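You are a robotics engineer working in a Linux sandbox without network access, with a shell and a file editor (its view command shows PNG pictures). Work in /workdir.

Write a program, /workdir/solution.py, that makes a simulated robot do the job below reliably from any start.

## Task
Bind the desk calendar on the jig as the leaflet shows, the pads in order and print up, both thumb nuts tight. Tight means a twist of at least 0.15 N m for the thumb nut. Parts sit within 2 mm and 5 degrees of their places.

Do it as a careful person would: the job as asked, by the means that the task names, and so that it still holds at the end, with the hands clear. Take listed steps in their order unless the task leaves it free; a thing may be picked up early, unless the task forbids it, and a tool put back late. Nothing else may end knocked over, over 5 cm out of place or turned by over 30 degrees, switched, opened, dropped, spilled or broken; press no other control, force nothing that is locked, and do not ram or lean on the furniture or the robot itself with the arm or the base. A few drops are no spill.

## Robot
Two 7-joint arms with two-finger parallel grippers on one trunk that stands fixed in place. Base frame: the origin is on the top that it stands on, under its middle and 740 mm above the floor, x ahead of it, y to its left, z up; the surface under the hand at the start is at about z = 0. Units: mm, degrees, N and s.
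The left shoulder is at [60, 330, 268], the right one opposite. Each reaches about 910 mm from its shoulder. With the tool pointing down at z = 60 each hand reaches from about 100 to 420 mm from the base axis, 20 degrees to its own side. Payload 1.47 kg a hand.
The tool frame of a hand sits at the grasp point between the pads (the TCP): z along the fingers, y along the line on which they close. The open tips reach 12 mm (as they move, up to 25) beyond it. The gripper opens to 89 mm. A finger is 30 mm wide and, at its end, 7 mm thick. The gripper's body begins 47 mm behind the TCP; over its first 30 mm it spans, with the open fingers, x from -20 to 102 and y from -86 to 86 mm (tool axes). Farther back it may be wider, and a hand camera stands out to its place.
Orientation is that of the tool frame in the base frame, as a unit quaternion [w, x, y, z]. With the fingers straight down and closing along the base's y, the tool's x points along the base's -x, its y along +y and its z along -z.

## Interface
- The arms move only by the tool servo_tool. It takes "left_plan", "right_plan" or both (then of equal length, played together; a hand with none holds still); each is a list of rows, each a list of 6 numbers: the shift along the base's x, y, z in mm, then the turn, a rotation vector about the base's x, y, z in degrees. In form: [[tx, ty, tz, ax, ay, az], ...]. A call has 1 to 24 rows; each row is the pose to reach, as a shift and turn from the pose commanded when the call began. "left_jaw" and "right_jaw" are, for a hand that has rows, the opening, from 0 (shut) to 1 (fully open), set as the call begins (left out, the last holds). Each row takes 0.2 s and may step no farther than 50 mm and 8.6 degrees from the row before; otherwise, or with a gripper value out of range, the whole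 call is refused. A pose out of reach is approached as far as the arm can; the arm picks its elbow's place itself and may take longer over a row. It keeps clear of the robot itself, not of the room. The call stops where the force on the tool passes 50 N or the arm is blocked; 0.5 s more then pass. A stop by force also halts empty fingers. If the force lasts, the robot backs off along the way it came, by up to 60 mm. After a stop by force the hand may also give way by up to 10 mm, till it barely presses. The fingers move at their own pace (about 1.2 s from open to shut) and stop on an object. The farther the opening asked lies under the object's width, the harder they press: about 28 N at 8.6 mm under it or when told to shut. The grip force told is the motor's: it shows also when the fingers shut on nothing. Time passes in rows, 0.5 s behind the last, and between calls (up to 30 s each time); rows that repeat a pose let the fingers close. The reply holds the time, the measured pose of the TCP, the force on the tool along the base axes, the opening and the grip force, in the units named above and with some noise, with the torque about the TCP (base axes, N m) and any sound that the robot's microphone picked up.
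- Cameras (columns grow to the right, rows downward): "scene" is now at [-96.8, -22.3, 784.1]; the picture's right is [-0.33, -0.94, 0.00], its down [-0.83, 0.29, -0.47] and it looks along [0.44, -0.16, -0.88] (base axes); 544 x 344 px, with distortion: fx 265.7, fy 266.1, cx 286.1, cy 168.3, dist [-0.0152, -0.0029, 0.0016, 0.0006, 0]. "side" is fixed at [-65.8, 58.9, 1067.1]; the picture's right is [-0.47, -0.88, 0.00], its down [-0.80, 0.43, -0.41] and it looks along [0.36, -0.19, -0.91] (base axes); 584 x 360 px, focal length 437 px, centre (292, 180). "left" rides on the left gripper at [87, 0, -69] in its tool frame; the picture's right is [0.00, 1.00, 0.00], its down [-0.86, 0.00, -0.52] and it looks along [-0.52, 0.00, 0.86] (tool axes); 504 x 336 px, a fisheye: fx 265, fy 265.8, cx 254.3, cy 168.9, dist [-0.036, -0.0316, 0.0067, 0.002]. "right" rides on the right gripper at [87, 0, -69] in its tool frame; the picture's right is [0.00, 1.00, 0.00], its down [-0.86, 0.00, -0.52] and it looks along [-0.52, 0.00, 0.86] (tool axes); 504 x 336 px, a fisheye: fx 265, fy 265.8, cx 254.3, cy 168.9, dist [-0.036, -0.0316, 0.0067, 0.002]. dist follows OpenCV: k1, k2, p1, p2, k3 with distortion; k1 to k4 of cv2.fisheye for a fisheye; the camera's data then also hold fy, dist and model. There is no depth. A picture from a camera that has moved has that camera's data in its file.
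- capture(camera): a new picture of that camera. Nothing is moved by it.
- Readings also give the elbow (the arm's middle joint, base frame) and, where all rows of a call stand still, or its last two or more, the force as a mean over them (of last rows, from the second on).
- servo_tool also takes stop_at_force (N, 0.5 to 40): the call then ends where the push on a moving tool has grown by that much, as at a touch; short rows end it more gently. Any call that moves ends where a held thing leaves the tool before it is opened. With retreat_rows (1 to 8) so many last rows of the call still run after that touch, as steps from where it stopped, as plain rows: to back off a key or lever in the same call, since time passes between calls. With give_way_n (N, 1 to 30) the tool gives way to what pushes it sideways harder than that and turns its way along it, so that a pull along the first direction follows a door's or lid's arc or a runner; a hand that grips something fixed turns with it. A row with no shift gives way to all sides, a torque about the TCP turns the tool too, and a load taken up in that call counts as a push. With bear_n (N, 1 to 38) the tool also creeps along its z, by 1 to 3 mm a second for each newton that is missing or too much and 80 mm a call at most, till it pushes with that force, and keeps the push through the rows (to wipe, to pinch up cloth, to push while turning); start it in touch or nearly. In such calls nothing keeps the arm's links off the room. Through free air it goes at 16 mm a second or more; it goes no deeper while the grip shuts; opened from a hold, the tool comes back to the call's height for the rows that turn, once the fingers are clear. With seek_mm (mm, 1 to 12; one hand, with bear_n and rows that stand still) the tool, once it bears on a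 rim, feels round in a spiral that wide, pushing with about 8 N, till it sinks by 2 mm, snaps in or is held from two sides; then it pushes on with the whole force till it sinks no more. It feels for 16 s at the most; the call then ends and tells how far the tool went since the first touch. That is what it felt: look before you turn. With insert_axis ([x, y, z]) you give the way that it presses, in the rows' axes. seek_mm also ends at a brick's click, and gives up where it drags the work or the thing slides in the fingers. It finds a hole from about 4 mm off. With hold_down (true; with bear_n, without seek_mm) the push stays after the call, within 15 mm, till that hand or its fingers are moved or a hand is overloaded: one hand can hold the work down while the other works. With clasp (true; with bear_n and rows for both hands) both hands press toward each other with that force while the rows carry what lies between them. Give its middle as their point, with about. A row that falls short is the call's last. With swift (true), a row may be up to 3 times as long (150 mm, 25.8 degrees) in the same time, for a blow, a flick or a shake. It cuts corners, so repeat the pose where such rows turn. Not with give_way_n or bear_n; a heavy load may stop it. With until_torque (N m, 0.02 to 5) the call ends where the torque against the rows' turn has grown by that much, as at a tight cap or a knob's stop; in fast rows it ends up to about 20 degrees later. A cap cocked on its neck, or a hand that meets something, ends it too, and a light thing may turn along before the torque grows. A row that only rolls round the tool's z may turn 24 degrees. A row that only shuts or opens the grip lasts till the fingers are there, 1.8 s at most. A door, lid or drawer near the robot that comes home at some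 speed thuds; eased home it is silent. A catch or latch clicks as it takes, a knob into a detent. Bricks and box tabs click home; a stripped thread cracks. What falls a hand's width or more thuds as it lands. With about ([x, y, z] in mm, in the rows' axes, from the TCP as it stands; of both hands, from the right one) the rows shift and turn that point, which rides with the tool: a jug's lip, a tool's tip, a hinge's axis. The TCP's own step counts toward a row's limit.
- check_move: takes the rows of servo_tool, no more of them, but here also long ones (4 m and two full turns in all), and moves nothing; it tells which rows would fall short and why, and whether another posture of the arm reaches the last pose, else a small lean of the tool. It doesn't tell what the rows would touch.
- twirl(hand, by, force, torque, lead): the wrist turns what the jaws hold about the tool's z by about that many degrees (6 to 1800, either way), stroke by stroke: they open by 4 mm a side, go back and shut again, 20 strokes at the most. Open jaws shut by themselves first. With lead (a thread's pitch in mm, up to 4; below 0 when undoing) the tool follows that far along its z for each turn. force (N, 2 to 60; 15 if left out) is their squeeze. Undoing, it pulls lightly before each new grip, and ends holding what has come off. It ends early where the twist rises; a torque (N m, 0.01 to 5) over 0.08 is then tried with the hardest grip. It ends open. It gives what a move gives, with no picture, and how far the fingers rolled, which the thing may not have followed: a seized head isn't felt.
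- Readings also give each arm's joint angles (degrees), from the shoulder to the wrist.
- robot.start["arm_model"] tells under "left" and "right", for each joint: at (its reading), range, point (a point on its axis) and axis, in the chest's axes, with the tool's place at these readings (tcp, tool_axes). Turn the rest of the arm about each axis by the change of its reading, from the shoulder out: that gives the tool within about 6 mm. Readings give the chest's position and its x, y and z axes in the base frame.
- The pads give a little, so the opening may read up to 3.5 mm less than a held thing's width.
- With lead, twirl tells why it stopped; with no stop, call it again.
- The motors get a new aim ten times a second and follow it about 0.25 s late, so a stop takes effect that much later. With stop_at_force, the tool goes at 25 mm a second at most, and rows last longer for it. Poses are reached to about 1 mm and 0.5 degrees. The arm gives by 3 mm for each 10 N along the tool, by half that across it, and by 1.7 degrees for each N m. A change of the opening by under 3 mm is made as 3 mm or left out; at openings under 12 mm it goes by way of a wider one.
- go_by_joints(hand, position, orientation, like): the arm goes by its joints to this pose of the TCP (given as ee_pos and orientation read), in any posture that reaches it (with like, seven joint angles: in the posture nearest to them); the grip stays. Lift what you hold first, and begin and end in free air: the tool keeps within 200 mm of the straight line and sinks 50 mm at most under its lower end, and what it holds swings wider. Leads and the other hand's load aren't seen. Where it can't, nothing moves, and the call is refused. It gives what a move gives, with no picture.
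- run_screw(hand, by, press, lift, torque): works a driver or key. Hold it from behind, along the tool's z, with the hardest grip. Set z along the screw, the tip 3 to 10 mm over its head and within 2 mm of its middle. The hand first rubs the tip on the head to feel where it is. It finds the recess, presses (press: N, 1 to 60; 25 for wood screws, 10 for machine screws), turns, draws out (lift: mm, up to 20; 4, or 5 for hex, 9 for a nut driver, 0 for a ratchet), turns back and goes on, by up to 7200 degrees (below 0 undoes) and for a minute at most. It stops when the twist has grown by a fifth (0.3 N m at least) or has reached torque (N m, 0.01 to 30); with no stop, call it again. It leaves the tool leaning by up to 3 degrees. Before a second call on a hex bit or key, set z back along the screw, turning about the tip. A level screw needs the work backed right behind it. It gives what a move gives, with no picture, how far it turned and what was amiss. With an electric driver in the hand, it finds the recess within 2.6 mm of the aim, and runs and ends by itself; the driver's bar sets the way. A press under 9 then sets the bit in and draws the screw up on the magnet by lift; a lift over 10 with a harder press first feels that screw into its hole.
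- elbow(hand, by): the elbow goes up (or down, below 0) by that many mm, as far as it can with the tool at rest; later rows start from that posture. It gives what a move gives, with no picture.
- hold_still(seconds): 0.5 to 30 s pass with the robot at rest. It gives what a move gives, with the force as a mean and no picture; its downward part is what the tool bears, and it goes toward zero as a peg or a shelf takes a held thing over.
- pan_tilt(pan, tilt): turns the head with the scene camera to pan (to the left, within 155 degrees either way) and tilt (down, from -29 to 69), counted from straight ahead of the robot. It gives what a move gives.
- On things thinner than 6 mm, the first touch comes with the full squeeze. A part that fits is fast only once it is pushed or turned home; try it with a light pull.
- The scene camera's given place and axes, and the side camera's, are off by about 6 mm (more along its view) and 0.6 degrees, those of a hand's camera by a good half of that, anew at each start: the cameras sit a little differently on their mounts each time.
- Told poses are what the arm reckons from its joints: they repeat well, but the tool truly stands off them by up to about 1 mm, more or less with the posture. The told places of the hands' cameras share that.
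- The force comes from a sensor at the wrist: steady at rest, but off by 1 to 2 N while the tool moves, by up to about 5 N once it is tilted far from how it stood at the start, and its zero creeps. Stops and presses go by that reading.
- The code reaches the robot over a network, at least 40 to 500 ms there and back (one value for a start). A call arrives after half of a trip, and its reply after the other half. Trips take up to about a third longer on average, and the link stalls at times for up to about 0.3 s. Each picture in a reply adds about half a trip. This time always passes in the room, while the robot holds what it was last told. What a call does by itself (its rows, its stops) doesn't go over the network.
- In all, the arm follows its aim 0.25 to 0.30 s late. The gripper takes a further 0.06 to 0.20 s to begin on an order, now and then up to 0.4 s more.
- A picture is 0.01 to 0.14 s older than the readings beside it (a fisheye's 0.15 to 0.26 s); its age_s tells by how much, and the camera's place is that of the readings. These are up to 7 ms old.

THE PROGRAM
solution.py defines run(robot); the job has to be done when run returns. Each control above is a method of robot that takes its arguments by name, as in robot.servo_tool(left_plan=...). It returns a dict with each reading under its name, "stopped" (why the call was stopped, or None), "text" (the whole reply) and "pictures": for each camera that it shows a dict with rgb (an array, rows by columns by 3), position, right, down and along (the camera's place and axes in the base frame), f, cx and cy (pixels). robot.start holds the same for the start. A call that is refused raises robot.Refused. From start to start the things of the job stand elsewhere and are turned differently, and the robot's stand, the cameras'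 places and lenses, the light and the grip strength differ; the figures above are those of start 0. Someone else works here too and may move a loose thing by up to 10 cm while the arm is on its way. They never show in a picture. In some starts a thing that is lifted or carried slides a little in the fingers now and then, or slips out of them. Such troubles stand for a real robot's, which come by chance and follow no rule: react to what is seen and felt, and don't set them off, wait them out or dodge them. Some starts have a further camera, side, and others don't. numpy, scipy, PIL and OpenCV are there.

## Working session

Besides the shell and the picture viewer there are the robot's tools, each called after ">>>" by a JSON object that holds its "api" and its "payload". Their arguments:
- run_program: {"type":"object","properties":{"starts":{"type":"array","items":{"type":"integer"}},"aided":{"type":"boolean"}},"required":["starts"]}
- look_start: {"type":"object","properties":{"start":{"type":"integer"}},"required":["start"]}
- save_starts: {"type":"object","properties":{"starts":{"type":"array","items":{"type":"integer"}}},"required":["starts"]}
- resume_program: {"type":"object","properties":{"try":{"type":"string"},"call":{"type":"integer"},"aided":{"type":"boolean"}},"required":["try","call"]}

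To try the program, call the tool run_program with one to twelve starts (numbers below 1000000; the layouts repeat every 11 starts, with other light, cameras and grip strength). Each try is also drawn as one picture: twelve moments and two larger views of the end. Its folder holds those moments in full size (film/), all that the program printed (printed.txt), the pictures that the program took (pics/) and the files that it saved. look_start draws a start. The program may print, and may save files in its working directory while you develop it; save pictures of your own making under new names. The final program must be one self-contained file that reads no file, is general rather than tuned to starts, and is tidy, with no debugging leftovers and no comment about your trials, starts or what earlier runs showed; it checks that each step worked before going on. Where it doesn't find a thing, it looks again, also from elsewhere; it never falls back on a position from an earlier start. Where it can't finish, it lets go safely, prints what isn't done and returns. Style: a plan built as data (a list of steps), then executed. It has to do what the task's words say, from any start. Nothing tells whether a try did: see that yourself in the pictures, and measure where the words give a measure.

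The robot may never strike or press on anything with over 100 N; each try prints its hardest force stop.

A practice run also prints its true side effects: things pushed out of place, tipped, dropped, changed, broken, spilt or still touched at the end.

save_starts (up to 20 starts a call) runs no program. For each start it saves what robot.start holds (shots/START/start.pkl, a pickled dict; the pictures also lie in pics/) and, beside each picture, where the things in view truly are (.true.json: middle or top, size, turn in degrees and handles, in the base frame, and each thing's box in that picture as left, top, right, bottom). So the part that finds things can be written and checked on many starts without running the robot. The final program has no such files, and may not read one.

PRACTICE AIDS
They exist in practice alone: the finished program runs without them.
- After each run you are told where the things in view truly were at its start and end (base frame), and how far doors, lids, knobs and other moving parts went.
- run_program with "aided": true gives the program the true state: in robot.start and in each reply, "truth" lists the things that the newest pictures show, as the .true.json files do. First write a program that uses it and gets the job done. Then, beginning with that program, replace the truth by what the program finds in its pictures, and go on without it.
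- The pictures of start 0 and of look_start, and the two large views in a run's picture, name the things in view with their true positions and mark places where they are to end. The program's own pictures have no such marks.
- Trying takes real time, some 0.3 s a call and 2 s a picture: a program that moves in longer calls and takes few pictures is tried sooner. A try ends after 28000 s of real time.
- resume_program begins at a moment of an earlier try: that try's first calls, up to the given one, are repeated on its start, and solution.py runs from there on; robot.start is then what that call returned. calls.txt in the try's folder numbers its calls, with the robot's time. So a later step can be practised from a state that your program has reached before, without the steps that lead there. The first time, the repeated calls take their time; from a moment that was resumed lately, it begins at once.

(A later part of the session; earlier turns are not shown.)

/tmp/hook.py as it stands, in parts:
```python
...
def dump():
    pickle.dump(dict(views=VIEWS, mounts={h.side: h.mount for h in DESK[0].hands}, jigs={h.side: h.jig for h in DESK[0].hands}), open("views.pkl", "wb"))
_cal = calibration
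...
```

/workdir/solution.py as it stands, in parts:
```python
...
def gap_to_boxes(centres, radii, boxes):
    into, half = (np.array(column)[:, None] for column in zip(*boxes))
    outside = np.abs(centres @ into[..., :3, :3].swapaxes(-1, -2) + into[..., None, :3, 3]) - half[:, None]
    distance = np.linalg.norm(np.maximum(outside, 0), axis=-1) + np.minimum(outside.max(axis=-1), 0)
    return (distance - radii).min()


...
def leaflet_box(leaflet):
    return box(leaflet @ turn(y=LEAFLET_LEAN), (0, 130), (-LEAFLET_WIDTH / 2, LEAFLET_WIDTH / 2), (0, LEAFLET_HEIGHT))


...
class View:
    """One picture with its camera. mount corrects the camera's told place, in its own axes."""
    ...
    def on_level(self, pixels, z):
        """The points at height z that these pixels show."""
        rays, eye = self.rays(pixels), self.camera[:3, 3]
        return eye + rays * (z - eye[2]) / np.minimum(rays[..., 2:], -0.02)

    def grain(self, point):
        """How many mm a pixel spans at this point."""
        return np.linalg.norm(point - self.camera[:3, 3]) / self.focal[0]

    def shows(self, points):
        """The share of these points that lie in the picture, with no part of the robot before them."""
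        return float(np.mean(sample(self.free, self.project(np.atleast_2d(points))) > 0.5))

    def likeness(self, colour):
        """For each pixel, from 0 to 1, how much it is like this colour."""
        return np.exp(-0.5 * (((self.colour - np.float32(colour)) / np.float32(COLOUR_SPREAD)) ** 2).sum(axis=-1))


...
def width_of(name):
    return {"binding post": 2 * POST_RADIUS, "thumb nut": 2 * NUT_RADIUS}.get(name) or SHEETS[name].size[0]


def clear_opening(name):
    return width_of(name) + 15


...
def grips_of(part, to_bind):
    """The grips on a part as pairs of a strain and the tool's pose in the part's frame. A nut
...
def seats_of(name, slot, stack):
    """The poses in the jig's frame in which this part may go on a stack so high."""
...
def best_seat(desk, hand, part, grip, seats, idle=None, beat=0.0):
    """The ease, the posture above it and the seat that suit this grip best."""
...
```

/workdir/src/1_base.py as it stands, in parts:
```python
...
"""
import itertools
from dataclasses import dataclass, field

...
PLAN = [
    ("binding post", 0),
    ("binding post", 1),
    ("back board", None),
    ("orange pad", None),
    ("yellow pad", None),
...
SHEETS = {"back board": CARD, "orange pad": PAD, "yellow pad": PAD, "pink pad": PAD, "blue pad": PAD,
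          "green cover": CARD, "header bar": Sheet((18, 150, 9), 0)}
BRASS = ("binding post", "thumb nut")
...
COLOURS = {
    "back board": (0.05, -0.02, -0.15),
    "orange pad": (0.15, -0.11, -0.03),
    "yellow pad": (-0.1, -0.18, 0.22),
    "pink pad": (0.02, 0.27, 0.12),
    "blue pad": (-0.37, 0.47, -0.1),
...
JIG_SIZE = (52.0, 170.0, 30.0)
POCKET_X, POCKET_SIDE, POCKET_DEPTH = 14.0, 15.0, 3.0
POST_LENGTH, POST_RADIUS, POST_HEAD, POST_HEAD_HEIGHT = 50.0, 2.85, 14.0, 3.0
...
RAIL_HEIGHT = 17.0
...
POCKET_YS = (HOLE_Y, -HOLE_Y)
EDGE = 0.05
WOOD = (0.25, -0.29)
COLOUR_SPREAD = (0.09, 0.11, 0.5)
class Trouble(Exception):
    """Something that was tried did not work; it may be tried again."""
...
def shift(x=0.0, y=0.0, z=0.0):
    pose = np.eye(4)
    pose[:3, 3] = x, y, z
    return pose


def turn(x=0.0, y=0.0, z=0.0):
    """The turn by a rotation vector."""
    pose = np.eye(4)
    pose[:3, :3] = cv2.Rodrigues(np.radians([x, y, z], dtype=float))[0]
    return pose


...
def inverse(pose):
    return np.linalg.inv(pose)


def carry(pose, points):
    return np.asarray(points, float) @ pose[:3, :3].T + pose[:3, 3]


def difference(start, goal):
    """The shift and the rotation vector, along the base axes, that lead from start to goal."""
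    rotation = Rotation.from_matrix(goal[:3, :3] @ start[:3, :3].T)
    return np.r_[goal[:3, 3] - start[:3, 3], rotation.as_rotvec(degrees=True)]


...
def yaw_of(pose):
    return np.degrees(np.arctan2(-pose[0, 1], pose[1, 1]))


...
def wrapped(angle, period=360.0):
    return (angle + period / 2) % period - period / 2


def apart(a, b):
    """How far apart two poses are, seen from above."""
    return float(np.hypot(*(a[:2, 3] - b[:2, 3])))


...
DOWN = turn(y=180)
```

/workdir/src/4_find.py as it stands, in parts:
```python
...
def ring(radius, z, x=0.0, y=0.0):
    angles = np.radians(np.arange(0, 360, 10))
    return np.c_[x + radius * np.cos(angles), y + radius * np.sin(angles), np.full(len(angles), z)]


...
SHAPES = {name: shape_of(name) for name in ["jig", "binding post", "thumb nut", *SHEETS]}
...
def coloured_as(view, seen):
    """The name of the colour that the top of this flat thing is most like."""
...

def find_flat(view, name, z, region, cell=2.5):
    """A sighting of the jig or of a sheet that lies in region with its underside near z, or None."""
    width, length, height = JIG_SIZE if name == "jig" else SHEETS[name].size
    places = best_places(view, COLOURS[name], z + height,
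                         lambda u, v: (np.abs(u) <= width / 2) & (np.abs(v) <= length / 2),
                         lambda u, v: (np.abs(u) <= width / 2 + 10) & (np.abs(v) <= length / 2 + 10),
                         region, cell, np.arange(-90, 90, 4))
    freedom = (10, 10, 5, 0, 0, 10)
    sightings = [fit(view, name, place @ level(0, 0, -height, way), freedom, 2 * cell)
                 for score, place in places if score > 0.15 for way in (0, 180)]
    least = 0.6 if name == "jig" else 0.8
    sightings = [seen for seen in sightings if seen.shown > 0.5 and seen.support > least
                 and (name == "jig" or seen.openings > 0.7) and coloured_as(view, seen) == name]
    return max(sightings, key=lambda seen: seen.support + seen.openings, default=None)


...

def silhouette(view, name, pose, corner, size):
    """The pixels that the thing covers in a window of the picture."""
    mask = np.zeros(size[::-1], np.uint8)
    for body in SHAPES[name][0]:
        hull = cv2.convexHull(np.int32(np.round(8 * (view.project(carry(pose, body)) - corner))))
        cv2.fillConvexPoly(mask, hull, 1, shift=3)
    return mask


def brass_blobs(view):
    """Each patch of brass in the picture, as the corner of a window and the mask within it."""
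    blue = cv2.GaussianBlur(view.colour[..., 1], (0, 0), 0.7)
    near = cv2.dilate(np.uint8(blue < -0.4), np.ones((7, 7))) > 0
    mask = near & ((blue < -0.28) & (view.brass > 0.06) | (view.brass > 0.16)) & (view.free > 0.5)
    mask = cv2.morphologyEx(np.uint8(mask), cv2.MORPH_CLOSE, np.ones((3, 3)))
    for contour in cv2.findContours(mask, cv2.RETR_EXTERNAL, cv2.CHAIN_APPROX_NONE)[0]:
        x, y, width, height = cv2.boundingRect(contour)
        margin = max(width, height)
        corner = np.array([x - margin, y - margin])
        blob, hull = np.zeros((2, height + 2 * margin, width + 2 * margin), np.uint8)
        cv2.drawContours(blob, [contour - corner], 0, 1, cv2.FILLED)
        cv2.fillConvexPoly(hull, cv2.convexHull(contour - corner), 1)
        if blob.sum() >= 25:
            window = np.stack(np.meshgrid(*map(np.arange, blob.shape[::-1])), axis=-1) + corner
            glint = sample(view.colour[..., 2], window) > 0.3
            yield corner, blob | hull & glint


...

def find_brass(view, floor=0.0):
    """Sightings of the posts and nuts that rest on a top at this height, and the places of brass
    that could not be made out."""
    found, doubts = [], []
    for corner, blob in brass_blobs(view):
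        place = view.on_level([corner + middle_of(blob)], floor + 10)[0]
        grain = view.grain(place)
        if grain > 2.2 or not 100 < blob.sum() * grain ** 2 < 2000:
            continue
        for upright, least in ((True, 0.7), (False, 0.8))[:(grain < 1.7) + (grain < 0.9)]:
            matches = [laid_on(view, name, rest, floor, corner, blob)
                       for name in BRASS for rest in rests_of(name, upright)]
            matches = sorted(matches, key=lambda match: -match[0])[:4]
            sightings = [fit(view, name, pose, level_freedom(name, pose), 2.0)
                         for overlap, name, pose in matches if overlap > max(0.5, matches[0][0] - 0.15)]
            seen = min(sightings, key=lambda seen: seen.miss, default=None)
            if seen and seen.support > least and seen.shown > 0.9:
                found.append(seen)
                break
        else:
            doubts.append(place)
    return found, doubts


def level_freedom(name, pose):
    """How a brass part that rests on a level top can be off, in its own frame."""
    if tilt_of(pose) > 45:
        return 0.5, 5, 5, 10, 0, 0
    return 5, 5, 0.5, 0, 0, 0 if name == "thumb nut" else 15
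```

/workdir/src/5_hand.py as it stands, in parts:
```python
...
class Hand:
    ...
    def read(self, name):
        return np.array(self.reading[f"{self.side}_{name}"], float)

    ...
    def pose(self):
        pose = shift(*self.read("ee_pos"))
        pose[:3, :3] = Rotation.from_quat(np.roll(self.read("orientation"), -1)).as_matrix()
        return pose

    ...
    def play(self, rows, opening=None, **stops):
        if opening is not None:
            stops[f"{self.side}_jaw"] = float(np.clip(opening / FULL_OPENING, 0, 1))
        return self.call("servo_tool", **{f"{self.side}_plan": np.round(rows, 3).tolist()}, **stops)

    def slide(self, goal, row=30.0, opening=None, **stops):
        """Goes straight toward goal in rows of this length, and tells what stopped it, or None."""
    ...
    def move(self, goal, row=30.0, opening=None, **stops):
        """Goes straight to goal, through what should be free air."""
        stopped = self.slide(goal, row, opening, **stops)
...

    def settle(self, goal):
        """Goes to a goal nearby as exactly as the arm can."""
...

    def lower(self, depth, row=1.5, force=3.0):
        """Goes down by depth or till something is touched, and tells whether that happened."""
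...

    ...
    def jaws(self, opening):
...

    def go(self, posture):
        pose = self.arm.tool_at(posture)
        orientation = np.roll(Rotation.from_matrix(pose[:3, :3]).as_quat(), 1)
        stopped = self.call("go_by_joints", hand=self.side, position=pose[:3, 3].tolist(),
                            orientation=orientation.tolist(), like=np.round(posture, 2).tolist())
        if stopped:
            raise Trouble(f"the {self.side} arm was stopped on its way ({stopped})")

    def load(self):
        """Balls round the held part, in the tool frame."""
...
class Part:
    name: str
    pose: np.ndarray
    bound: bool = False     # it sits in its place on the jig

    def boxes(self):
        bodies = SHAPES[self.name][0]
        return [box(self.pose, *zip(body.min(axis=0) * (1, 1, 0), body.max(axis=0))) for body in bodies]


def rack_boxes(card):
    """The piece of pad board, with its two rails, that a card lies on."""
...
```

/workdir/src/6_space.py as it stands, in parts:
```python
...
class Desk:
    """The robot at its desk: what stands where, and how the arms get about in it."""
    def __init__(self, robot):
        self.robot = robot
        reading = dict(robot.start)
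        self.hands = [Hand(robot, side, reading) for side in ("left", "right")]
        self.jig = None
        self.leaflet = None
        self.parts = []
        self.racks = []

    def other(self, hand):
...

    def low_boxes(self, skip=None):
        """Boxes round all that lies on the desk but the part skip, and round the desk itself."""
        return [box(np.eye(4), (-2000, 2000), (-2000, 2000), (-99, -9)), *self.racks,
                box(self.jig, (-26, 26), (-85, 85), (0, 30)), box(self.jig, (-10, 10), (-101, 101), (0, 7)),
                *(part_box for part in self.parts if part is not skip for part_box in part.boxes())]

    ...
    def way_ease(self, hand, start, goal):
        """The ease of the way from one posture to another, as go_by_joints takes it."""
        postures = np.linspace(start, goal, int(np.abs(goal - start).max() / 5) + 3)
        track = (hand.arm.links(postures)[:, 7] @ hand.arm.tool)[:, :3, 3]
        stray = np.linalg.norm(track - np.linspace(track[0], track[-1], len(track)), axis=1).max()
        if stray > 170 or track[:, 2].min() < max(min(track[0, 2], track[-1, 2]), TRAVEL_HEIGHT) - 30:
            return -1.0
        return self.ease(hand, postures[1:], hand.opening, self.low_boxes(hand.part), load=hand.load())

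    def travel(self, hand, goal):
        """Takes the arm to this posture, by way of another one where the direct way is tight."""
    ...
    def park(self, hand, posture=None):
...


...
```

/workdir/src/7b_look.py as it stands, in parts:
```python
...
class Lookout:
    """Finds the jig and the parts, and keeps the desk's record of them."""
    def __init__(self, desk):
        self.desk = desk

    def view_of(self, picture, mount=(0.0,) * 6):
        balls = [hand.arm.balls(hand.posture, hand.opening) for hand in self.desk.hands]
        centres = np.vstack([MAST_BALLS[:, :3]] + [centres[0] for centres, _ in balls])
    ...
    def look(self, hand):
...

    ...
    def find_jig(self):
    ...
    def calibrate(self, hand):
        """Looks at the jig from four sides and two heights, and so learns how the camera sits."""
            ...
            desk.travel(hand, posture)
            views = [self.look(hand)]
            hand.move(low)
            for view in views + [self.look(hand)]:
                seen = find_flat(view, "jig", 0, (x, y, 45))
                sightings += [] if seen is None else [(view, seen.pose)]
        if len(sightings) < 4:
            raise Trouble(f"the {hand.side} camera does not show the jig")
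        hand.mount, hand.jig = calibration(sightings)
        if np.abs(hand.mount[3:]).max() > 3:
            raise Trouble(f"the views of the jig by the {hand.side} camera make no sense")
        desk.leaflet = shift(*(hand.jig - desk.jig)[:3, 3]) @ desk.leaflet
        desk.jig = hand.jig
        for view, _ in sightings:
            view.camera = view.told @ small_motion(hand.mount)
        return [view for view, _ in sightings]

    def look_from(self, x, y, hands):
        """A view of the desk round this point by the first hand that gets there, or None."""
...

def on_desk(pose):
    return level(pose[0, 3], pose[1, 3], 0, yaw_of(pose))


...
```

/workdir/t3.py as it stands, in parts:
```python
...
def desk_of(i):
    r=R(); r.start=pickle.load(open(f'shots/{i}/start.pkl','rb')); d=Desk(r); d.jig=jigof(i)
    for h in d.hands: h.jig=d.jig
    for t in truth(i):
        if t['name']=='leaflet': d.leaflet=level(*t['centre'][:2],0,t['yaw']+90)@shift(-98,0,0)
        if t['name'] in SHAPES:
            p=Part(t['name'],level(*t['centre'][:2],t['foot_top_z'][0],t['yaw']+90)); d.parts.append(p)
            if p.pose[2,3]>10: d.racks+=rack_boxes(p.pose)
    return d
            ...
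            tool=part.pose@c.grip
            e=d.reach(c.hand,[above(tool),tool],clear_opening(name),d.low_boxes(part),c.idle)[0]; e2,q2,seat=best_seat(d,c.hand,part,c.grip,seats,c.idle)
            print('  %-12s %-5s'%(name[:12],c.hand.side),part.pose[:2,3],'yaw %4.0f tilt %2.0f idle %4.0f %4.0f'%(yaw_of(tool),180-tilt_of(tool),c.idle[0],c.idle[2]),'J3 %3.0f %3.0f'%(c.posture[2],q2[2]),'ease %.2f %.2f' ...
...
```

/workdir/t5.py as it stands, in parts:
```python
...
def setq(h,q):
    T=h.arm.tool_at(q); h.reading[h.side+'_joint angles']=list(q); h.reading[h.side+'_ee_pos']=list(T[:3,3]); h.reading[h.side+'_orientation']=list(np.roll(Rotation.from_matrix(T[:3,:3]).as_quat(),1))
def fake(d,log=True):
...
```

```bash
cd /workdir && python3 - <<'E'
s=open('src/4_find.py').read()
s=s.replace('''        for upright, least in ((True, 0.7), (False, 0.8))[:(grain < 1.7) + (grain < 0.9)]:
''','''        for upright, least, coarsest in ((True, 0.7, 1.6), (False, 0.8, 0.9)):
            if grain > coarsest:
                continue
''')
s=s.replace('''if seen.shown > 0.5 and seen.support > least
                 and (name == "jig" or seen.openings > 0.7) and coloured_as(view, seen) == name]''','''if seen.shown > 0.5 and coloured_as(view, seen) == name and (
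        seen.support > 0.6 if name == "jig" else seen.support > 0.8 and seen.openings > 0.7 and seen.grain < 1.45)]''').replace('''    least = 0.6 if name == "jig" else 0.8
''','')
s=s.replace('''def silhouette(view, name, pose, corner, size):
    """The pixels that the thing covers in a window of the picture."""
    mask = np.zeros(size[::-1], np.uint8)
    for body in SHAPES[name][0]:
''','''def silhouette(view, name, pose, corner, size):
    """The pixels that the thing covers in a window of the picture."""
    mask = np.zeros(size[::-1], np.uint8)
    for body in SHAPES[name][0]:
        if name not in BRASS:
            rim = np.linspace(body, np.roll(body, 1, axis=0), 10).reshape(-1, 3)
            body = np.vstack([rim, rim * (1, 1, 0)])
''')
s=s.replace('''def brass_blobs''','''def without(view, things):
    """The view with these things, each a name and a pose, counted as hiding what is behind them."""
    rest = copy.copy(view)
    for name, pose in things:
        mask = silhouette(view, name, pose, np.zeros(2), view.free.shape[::-1])
        rest.free = rest.free * (1 - cv2.dilate(mask, np.ones((9, 9))))
    return rest


def brass_blobs''')
open('src/4_find.py','w').write(s)

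s=open('src/1_base.py').read()
s=s.replace("import itertools\nfrom dataclasses import dataclass, field","import copy\nimport itertools\nfrom dataclasses import dataclass")
s=s.replace('''EDGE = 0.05
''','''POST_TOP = JIG_SIZE[2] - POCKET_DEPTH + POST_LENGTH
SYMMETRY = {"binding post": 90.0, "thumb nut": 1e-6, "header bar": 180.0}
EDGE = 0.05
''')
open('src/1_base.py','w').write(s)

s=open('src/5_hand.py').read()
s=s.replace('''    bound: bool = False     # it sits in its place on the jig
''','''    grain: float = 0.0      # of the picture that told this pose
    bound: bool = False     # it sits in its place on the jig

    def update(self, seen):
        """Takes the sighting's pose; of poses that look alike, the one nearest to its own."""
        spin = yaw_of(inverse(seen.pose) @ self.pose)
        self.pose = seen.pose @ turn(z=spin - wrapped(spin, SYMMETRY.get(self.name, 360.0)))
        self.grain = seen.grain
''')
open('src/5_hand.py','w').write(s)

s=open('src/6_space.py').read()
s=s.replace("self.racks = []","self.racks = {}").replace("(-99, -9)), *self.racks,","(-99, -9)), *itertools.chain(*self.racks.values()),")
s=s.replace('''    def low_boxes(''','''    def loose(self, *names):
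        held = [hand.part for hand in self.hands]
        return [part for part in self.parts if part.name in names and not part.bound and part not in held]

    def missing(self):
        """The names of the parts that are not on record as often as the plan needs them."""
        needed, known = [name for name, _ in PLAN], [part.name for part in self.parts]
        return [name for name in dict.fromkeys(needed) if known.count(name) < needed.count(name)]

    def stack(self):
        """The height of what is bound so far."""
        return JIG_SIZE[2] + sum(SHEETS[part.name].size[2] for part in self.parts if part.bound and part.name in SHEETS)

    def low_boxes(''')
open('src/6_space.py','w').write(s)

s=open('src/7b_look.py').read()
s=s.replace('''        self.desk = desk

''','''        self.desk = desk
        self.doubts = []    # places that are worth a closer look

''',1)
s=s.replace('''

def on_desk(pose):''','''
    def note(self, view, names):
        """Records what the view shows of the parts with these names, and returns those parts."""
        desk, noted = self.desk, []
        view = without(view, [(part.name, part.pose) for part in desk.parts if part.bound])
        sightings, doubts = find_brass(view)
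        self.doubts += [place for place in doubts if self.on_top(place)]
        x, y, _ = view.on_level([view.centre - (0, 40)], 0)[0]
        for name in names:
            if name in SHEETS and (view.likeness(COLOURS[name]) * view.free > 0.6).sum() > 500:
                known = desk.loose(name)
                z, region = (known[0].pose[2, 3], (*known[0].pose[:2, 3], 130)) if known else (10, (x, y, 280))
                sightings.append(find_flat(view, name, z, region, 3.0))
        sightings = [seen for seen in sightings if seen and self.on_top(seen.pose[:3, 3])]
        for seen in sightings:
            kin = [part for part in desk.loose(seen.name)
                   if all(other is seen or apart(other.pose, part.pose) > 12 for other in sightings)]
            part = min(kin, key=lambda part: apart(part.pose, seen.pose), default=None)
            if seen.name in desk.missing() and (part is None or apart(part.pose, seen.pose) > 12):
                part = Part(seen.name, seen.pose, seen.grain)
                desk.parts.append(part)
            if part is not None:
                if seen.grain < part.grain + 0.1 or apart(part.pose, seen.pose) > 6:
                    part.update(seen)
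                if part.name in SHEETS and abs(part.pose[2, 3] - RAIL_HEIGHT) < 6:
                    desk.racks[part.name] = rack_boxes(part.pose)
                noted.append(part)
        return noted

    def on_top(self, place):
        """Whether this point lies over the desk."""
        x, y, _ = carry(inverse(self.desk.jig), place)
        return place[0] > 40 and x < 400 and -500 < y < 640

    def search(self, views=()):
        """Looks over the desk till all parts are on record: at doubtful places first, then
        wherever most is still unseen."""
        desk, views = self.desk, list(views)
        cells = [(x, y, 0.0) for x in range(110, 700, 50) for y in range(-650, 500, 50)]
        cells = np.array([cell for cell in cells if self.on_top(cell)
                          and gap_to_boxes(np.array([[cell]]) + (0, 0, 20), 0, [leaflet_box(desk.leaflet)]) > 0])
        closeness = np.exp(-(np.linalg.norm(cells[:, None] - cells, axis=2) / 120) ** 2)
        worth = np.exp(-np.linalg.norm(cells - desk.jig[:3, 3], axis=1) / 300)
        visited = []
        for _ in range(45):
            for view in views:
                self.note(view, desk.missing())
                worth *= [0.15 if view.grain(cell) < 1.3 and view.shows(ring(30, 0, *cell[:2])) > 0.9 else 1 for cell in cells]
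            if not desk.missing():
                self.doubts = []
                return
            settled = visited + [part.pose[:3, 3] for part in desk.parts]
            self.doubts = [place for place in self.doubts if all(np.hypot(*(place - other)[:2]) > 45 for other in settled)]
            spot = self.doubts[0] if self.doubts else cells[(closeness @ worth * worth ** 0.3).argmax()]
            visited.append(spot)
            worth *= 1 - 0.8 * np.exp(-(np.linalg.norm((cells - spot)[:, :2], axis=1) / 80) ** 2)
            hands = sorted(desk.hands, key=lambda hand: np.hypot(*(hand.pose[:3, 3] - spot)[:2]))
            view = self.look_from(*spot[:2], hands)
            views = [] if view is None else [view]
        raise Trouble("not found: " + ", ".join(desk.missing()))

    def locate(self, hand, part):
        """Looks at a loose part from close by, and tells by how many mm or degrees it has moved."""
        before, view = part.pose, self.look(hand)
        part.grain = np.inf
        if part not in self.note(view, [part.name]):
            seen = fit(view, part.name, part.pose, level_freedom(part.name, part.pose), 4.0)
            if seen.support < 0.75 or seen.shown < 0.5:
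                self.lose(part)
                raise Trouble(f"the {part.name} is no longer where it was")
            part.update(seen)
        return np.abs(difference(before, part.pose)).max()

    def lose(self, part):
        self.desk.parts.remove(part)
        self.doubts.insert(0, part.pose[:3, 3])

    def inspect(self, hand):
        """Sees how the held part sits between the fingers, and returns the view."""
        name, view = hand.part.name, self.look(hand)
        seen = fit(view, name, hand.pose @ inverse(hand.grip), HELD_FREEDOM[name if name in BRASS else "sheet"], 4.0)
        if seen.support < 0.6:
            raise Trouble(f"the {name} is not to be seen between the fingers")
        hand.grip = inverse(seen.pose) @ hand.pose
        return view


HELD_FREEDOM = {"binding post": (2, 2, 1, 2, 2, 8), "thumb nut": (2, 2, 0.5, 1, 1, 0), "sheet": (2, 3, 1.5, 3, 1, 2)}


def on_desk(pose):''')
open('src/7b_look.py','w').write(s)
E
cat > src/8_job.py <<'E'


# ---------------------------------------------------------------- the job

class Binder:
    """Carries out the steps of the plan."""

    def __init__(self, robot):
        self.desk = Desk(robot)
        self.eyes = Lookout(self.desk)
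        self.mishaps = []

    def prepare(self):
        self.eyes.find_jig()
        self.eyes.search([view for hand in self.desk.hands for view in self.eyes.calibrate(hand)])

    def bind(self, name, slot):
        """One step of the plan."""
        desk = self.desk
        seats = seats_of(name, slot, desk.stack())
        self.eyes.search()
        part = min(desk.loose(name), key=lambda part: apart(part.pose, desk.jig @ seats[0]))
        hand = self.take(part, seats)
        seat = self.bring(hand, seats)
        {"binding post": self.set_post, "thumb nut": self.screw_on}.get(name, self.thread)(hand, seat)
        part.pose, part.bound = desk.jig @ seat, True

    def take(self, part, seats):
        """Picks the part up so that it can go to one of the seats, and returns the hand."""
        desk, name = self.desk, part.name
        for _ in range(4):
            choice = choose(desk, part, seats, grips_of(part, True), self.mishaps)
            if choice is None:
                raise Trouble(f"no hand can take the {name}")
            hand = choice.hand
            desk.park(desk.other(hand), choice.idle)
            desk.travel(hand, choice.posture)
            if self.eyes.locate(hand, part) < 8:
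                hand.move(shift(z=35) @ part.pose @ choice.grip, 20.0, clear_opening(name))
                if self.eyes.locate(hand, part) < 8:
                    break
        else:
            raise Trouble(f"the {name} does not stay in one place")
        self.mishaps.append(choice.key)
        tool = part.pose @ choice.grip
        hand.settle(shift(z=25) @ tool)
        hand.move(tool, 4.0, stop_at_force=6.0)
        hand.jaws(max(0.0, width_of(name) - 9))
        if not -4.5 < hand.opening - width_of(name) < 3:
            raise Trouble(f"the fingers did not close on the {name}")
        hand.part, hand.grip = part, inverse(part.pose) @ hand.pose
        hand.move(shift(z=25) @ hand.pose, 6.0)
        self.eyes.inspect(hand)
        self.mishaps.pop()
        return hand

    def bring(self, hand, seats):
        """Carries the held part to above the seat that suits best, and returns that seat."""
        _, posture, seat = best_seat(self.desk, hand, hand.part, hand.grip, seats)
        if posture is None:
            raise Trouble(f"the {hand.part.name} cannot reach its place as it is held")
        self.desk.travel(hand, posture)
        self.eyes.inspect(hand)
        return seat

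    def release(self, hand):
        hand.jaws(clear_opening(hand.part.name))
        hand.part = None
        hand.move(shift(z=45) @ hand.pose, 9.0)

    def set_post(self, hand, seat):
        """Stands the post on the jig beside its pocket, to feel the top and to see both at one
        level, then lowers it into the pocket."""
        name = hand.part.name
        beside = shift(0, -20 * np.sign(seat[1, 3]), POCKET_DEPTH) @ seat
        hand.move(hand.jig @ shift(z=8) @ beside @ hand.grip, 20.0)
        if not hand.lower(16):
            raise Trouble("the post does not meet the jig")
        top, view = hand.pose[2, 3], self.eyes.look(hand)
        post = hand.pose @ inverse(hand.grip)
        jig = fit(without(view, [(name, post)]), "jig", hand.jig, (2, 2, 1, 0.3, 0.3, 0.5), 2.0).pose
        post[2, 3] = jig[2, 3] + JIG_SIZE[2]
        hand.grip = inverse(fit(view, name, post, (2, 2, 0, 1, 1, 5), 2.0).pose) @ hand.pose
        for x, y in ((0, 0), (0.7, 0), (-0.7, 0), (0, 0.7), (0, -0.7)):
            goal = jig @ shift(x, y, POCKET_DEPTH + 2.5) @ seat @ hand.grip
            hand.move(shift(z=goal[2, 3] - hand.pose[2, 3]) @ hand.pose)
            hand.settle(goal)
            hand.lower(10, 1.0)
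            if top - hand.pose[2, 3] > POCKET_DEPTH - 1:
                return self.release(hand)
        raise Trouble("the post does not go into its pocket")

    def thread(self, hand, seat):
        """Lowers a sheet over both posts and lets go of it just above the stack."""
        over = shift(z=POST_TOP - seat[2, 3]) @ seat
        hand.move(hand.jig @ shift(z=12) @ over @ hand.grip, 20.0)
        self.eyes.inspect(hand)
        hand.settle(hand.jig @ shift(z=4) @ over @ hand.grip)
        if hand.lower(12):
            raise Trouble("the sheet does not go over the posts")
        self.eyes.inspect(hand)
        hand.slide(shift(z=seat[2, 3] - (hand.pose @ inverse(hand.grip))[2, 3]) @ hand.pose, 2.5, stop_at_force=4.0)
        self.release(hand)
        self.eyes.look(hand)

    def screw_on(self, hand, seat):
        raise Trouble("not yet")
E
cat > devcommon.py <<'E'


# ================================================================ development hook
import pickle, time, traceback, base64, sys
np.set_printoptions(precision=2, suppress=True, linewidth=220)
LOG = open("log.txt", "w")
def log(*a): print(*a, file=LOG); LOG.flush()
def fmt(p): return "(%.1f %.1f %.1f | %.1f %.1f %.1f)" % (*p[:3, 3], *Rotation.from_matrix(p[:3, :3]).as_euler("xyz", degrees=True))
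VIEWS, DESK, STATES, CALLS = [], [], [], [0]
class Counting:
    def __init__(self, robot): self._r = robot; self.start = robot.start; self.Refused = robot.Refused
    def __getattr__(self, name):
        f = getattr(self._r, name)
        def call(**k):
            CALLS[0] += 1
            try: r = f(**k)
            except self.Refused as e: log(CALLS[0], name, "REFUSED", e); raise
            side = k.get("hand") or ("left" if "left_plan" in k else "right" if "right_plan" in k else None)
            if side:
                p = shift(*r[side + "_ee_pos"]); p[:3, :3] = Rotation.from_quat(np.roll(r[side + "_orientation"], -1)).as_matrix()
                rows = k.get(side + "_plan"); rest = {a: b for a, b in k.items() if a not in (side + "_plan", "hand", "position", "orientation", "like")}
                log(CALLS[0], "%.0fs" % r["time"], name[:5], side[0], (len(rows), np.round(rows[-1], 1).tolist()) if rows else "", rest or "", "->", fmt(p @ DOWN), "F", r[side + "_force"], "M", r[side + "_moment"], "o", r[side + "_opening"], r["stopped"] or "")
                extra = [l for l in r["text"].split("\n") if not l.startswith(("left_", "right_", "time", "chest", "head pan"))]
                if name not in ("go_by_joints", "servo_tool") or r["stopped"] or "sound" in r["text"]: log("    text:", " | ".join(extra)[:400])
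            else: log(CALLS[0], name, k, "view", len(VIEWS))
            if r.get("truth"): log("    truth", [(t["name"], t["centre"]) for t in (r["truth"] if isinstance(r["truth"], list) else [])][:0])
            return r
        return call
_view_init = View.__init__
def _init(self, picture, robot_balls, leaflet=None, mount=(0.0,) * 6):
    _view_init(self, picture, robot_balls, leaflet, mount)
    self.number = len(VIEWS)
    VIEWS.append(dict(picture=picture, balls=robot_balls, leaflet=leaflet, mount=np.array(mount), call=CALLS[0], fits=[], parts=[(p.name, p.pose, p.bound) for p in DESK[0].parts],
                      hands=[(h.side, h.pose, h.opening, h.jig, h.part and h.part.name, h.grip) for h in DESK[0].hands]))
View.__init__ = _init
_desk_init = Desk.__init__
def _dinit(self, robot):
    _desk_init(self, robot); DESK.append(self)
Desk.__init__ = _dinit
_fit = fit
def fit(view, name, pose, freedom, reach, *a, **k):
    s = _fit(view, name, pose, freedom, reach, *a, **k)
    who = sys._getframe(1).f_code.co_name
    if who not in ("<listcomp>", "find_flat", "find_brass", "calibration"):
        log("    fit", who, name, fmt(s.pose), "d", difference(pose, s.pose), "shown %.2f sup %.2f open %.2f miss %.2f" % (s.shown, s.support, s.openings, s.miss))
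        VIEWS[view.number]["fits"].append((name, s.pose))
    return s
_update = Part.update
def _upd(self, seen):
    _update(self, seen); log("    seen", self.name, fmt(self.pose), "grain %.2f sup %.2f" % (seen.grain, seen.support))
    VIEWS[-1]["fits"].append((self.name, self.pose))
Part.update = _upd
_choose = choose
def choose(desk, part, *a, **k):
    c = _choose(desk, part, *a, **k)
    log("    choose", part.name, fmt(part.pose), c and (c.hand.side, round(c.merit, 2), fmt(part.pose @ c.grip @ DOWN), c.idle.round().tolist()))
    return c
_trouble_init = Trouble.__init__
def _tinit(self, *a): _trouble_init(self, *a); log("!!! TROUBLE", *a)
Trouble.__init__ = _tinit
def state_of(binder):
    d = binder.desk
    return dict(calls=CALLS[0], jig=d.jig, leaflet=d.leaflet, racks=d.racks.copy(), parts=[dict(vars(p)) for p in d.parts],
                hands=[(h.mount, h.jig, d.parts.index(h.part) if h.part in d.parts else None, h.grip) for h in d.hands])
def restore(binder, S):
    d = binder.desk; d.jig, d.leaflet, d.racks = S["jig"], S["leaflet"], S["racks"]; CALLS[0] = S["calls"]
    d.parts = [Part(**p) for p in S["parts"]]
    for h, (m, j, i, g) in zip(d.hands, S["hands"]): h.mount, h.jig, h.grip, h.part = m, j, g, None if i is None else d.parts[i]
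def mark(binder, label):
    log("=====", len(STATES), label, "call", CALLS[0], "cpu %.0f" % time.process_time()); STATES.append((label, pickle.loads(pickle.dumps(state_of(binder)))))
def marking(method):
    f = getattr(Binder, method)
    def g(self, *a, **k):
        mark(self, (method,) + tuple(x for x in a if isinstance(x, (str, int)) or x is None)); return f(self, *a, **k)
    setattr(Binder, method, g)
for m in ("bind", "set_post", "screw_on", "thread"): marking(m)
def dump():
    pickle.dump(dict(views=VIEWS, mounts={h.side: h.mount for h in DESK[0].hands}, jigs={h.side: h.jig for h in DESK[0].hands}), open("views.pkl", "wb"))
    pickle.dump(STATES, open("states.pkl", "wb"))
STATE = None
E
cat > dev_job.py <<'E'
def run(robot):
    b = Binder(Counting(robot))
    try:
        if STATE: restore(b, STATE)
        else: b.prepare()
        for name, slot in PLAN[sum(p.bound for p in b.desk.parts):]:
            b.bind(name, slot)
    except Exception:
        traceback.print_exc(limit=-2)
    print("calls", CALLS[0], "views", len(VIEWS), "time", b.desk.hands[0].reading["time"], "cpu", round(time.process_time()))
    dump()
E
cat > dev.sh <<'E'
#!/bin/bash
# dev.sh HOOK [RUN STATE]: builds solution.py with the hook, from a saved state if given
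cd /workdir
cat devcommon.py > /tmp/hook.py
if [ -n "$2" ]; then python3 - "$2" "$3" >> /tmp/hook.py <<'P'
import pickle,sys,base64,glob
d=glob.glob('runs/'+sys.argv[1]+'*')[0]; label,S=pickle.load(open(d+'/states.pkl','rb'))[int(sys.argv[2])]
print('STATE = pickle.loads(base64.b64decode(%r))'%base64.b64encode(pickle.dumps(S))); print(d,label,'call',S['calls'],file=sys.stderr)
P
fi
cat $1 >> /tmp/hook.py; ./build.sh /tmp/hook.py
E
chmod +x dev.sh; sed -i 's/d.racks+=rack_boxes(p.pose)/d.racks[p.name]=rack_boxes(p.pose)/' t3.py; ./dev.sh dev_job.py; python3 t7.py
```

```text
14 {0: 13, 1: 10, 2: 15, 3: 17} missed ['2tb', '2tb'] doubts [[248, 244], [239, 234], [382, -435], [382, -442], [393, -349], [399, -346], [250, 245], [380, -438], [392, -344]]
12 {0: 17, 1: 8, 2: 9, 3: 11} missed [] doubts [[244, 233], [238, 236], [448, -434], [248, 199], [252, 200], [435, -533]]
13 {0: 12, 1: 14, 2: 11, 3: 19} missed ['1tb', '2tb', '4tb', '13tb', '14tb', '19tb'] doubts [[307, 195], [302, 202], [284, 171], [293, 183], [303, 174], [450, -437], [310, 196], [442, -535], [443, -440], [366, -288], [302, 207], [449, -426], [417, -410], [445, -520], [321, -95], [456, -418], [452, -513]]
16 {0: 15, 1: 7, 2: 16, 3: 14} missed ['1tt', '2tt', '14tt', '19tt'] doubts [[468, -420], [450, -394], [247, -25], [231, -14], [172, 3], [199, -10], [195, 196]]
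18 {0: 14, 1: 3, 2: 11, 3: 15} missed [] doubts [[201, 242], [226, 153], [217, 153], [465, -531], [222, 135], [195, 225], [210, 137], [491, -120], [187, 230], [493, -117], [470, -529], [219, 150], [219, 154], [489, -424], [456, -400], [419, -133], [472, -509], [476, -149], [408, -133]]
21 {0: 6, 1: 1, 2: 8, 3: 12} missed [] doubts [[278, 189], [629, 172], [266, 179], [263, 272], [269, 167], [397, -381], [403, -396]]
120 mean [ 0.04  0.46 -0.08  0.14  0.97] std [1.25 1.13 0.08 4.87 0.05] max [ 3.89  4.21  0.35 43.42  1.  ] 0.75
158 mean [-0.23  0.18 -0.01  0.    0.98] std [1.64 1.89 0.06 0.   0.04] max [4.9  5.28 0.25 0.   1.  ] 0.7291666666666666
0.25851790801338526
```

>>> {"api": "run_program", "payload": {"starts": [0]}}

```text
start 0: the program ran to its end; ended at 486 s after 284 calls; force stops 0; side effects: calendar cover is still touched; picture: runs/010_start0/film.png
truly, at the start (base frame, mm): back board middle [345.0, -456.0, 19.0], turned -83.0 degrees; orange pad middle [241.0, 215.0, 20.0], turned -91.0 degrees; yellow pad middle [437.0, -444.0, 20.0], turned -83.0 degrees; pink pad middle [427.0, 212.0, 20.0], turned -91.0 degrees; blue pad middle [252.0, -467.0, 20.0], turned -83.0 degrees; green cover middle [334.0, 214.0, 19.0], turned -91.0 degrees; walnut header bar middle [205.0, -90.0, 5.0], turned -87.0 degrees; binding post middle [384.0, -262.0, 25.0], turned -76.0 degrees; binding post middle [393.0, -104.0, 25.0], turned 145.0 degrees; thumb nut middle [114.0, -30.0, 7.0], turned 180.0 degrees; thumb nut middle [275.0, 21.0, 7.0], turned -56.0 degrees; leaflet middle [591.0, -110.0, 133.0], turned -90.0 degrees; pad board middle [345.0, -456.0, 9.0], turned -83.0 degrees; pad board middle [334.0, 214.0, 9.0], turned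 -91.0 degrees; pocket notebook middle [597.0, -580.0, 6.0], turned -86.0 degrees
truly, at the end (base frame, mm): back board middle [254.0, -175.0, 24.0], turned -90.0 degrees; orange pad middle [284.0, -176.0, 47.0], turned -91.0 degrees; yellow pad middle [285.0, -175.0, 53.0], turned -91.0 degrees; pink pad middle [287.0, -174.0, 59.0], turned -90.0 degrees; blue pad middle [284.0, -174.0, 66.0], turned -91.0 degrees; green cover middle [282.0, -176.0, 77.0], turned -90.0 degrees; walnut header bar middle [205.0, -90.0, 5.0], turned -87.0 degrees; binding post middle [277.0, -220.0, 37.0], turned -91.0 degrees; binding post middle [277.0, -130.0, 37.0], turned 90.0 degrees; thumb nut middle [114.0, -30.0, 7.0], turned 180.0 degrees; thumb nut middle [275.0, 21.0, 7.0], turned -56.0 degrees; pad board middle [345.0, -456.0, 9.0], turned -83.0 degrees; leaflet middle [591.0, -110.0, 133.0], turned -90.0 degrees; pocket notebook middle [597.0, -580.0, 6.0], turned -86.0 degrees; pad board middle [334.0, 214.0, 9.0], turned -91.0 degrees
Traceback (most recent call last):
  File "solution.py", line 1438, in g
    mark(self, (method,) + tuple(x for x in a if isinstance(x, (str, int)) or x is None)); return f(self, *a, **k)
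                                                                                                  ~^^^^^^^^^^^^^^^
  File "solution.py", line 1357, in thread
    raise Trouble("the sheet does not go over the posts")
<run_path>.Trouble: the sheet does not go over the posts
calls 284 views 73 time 486.3 cpu 76
```

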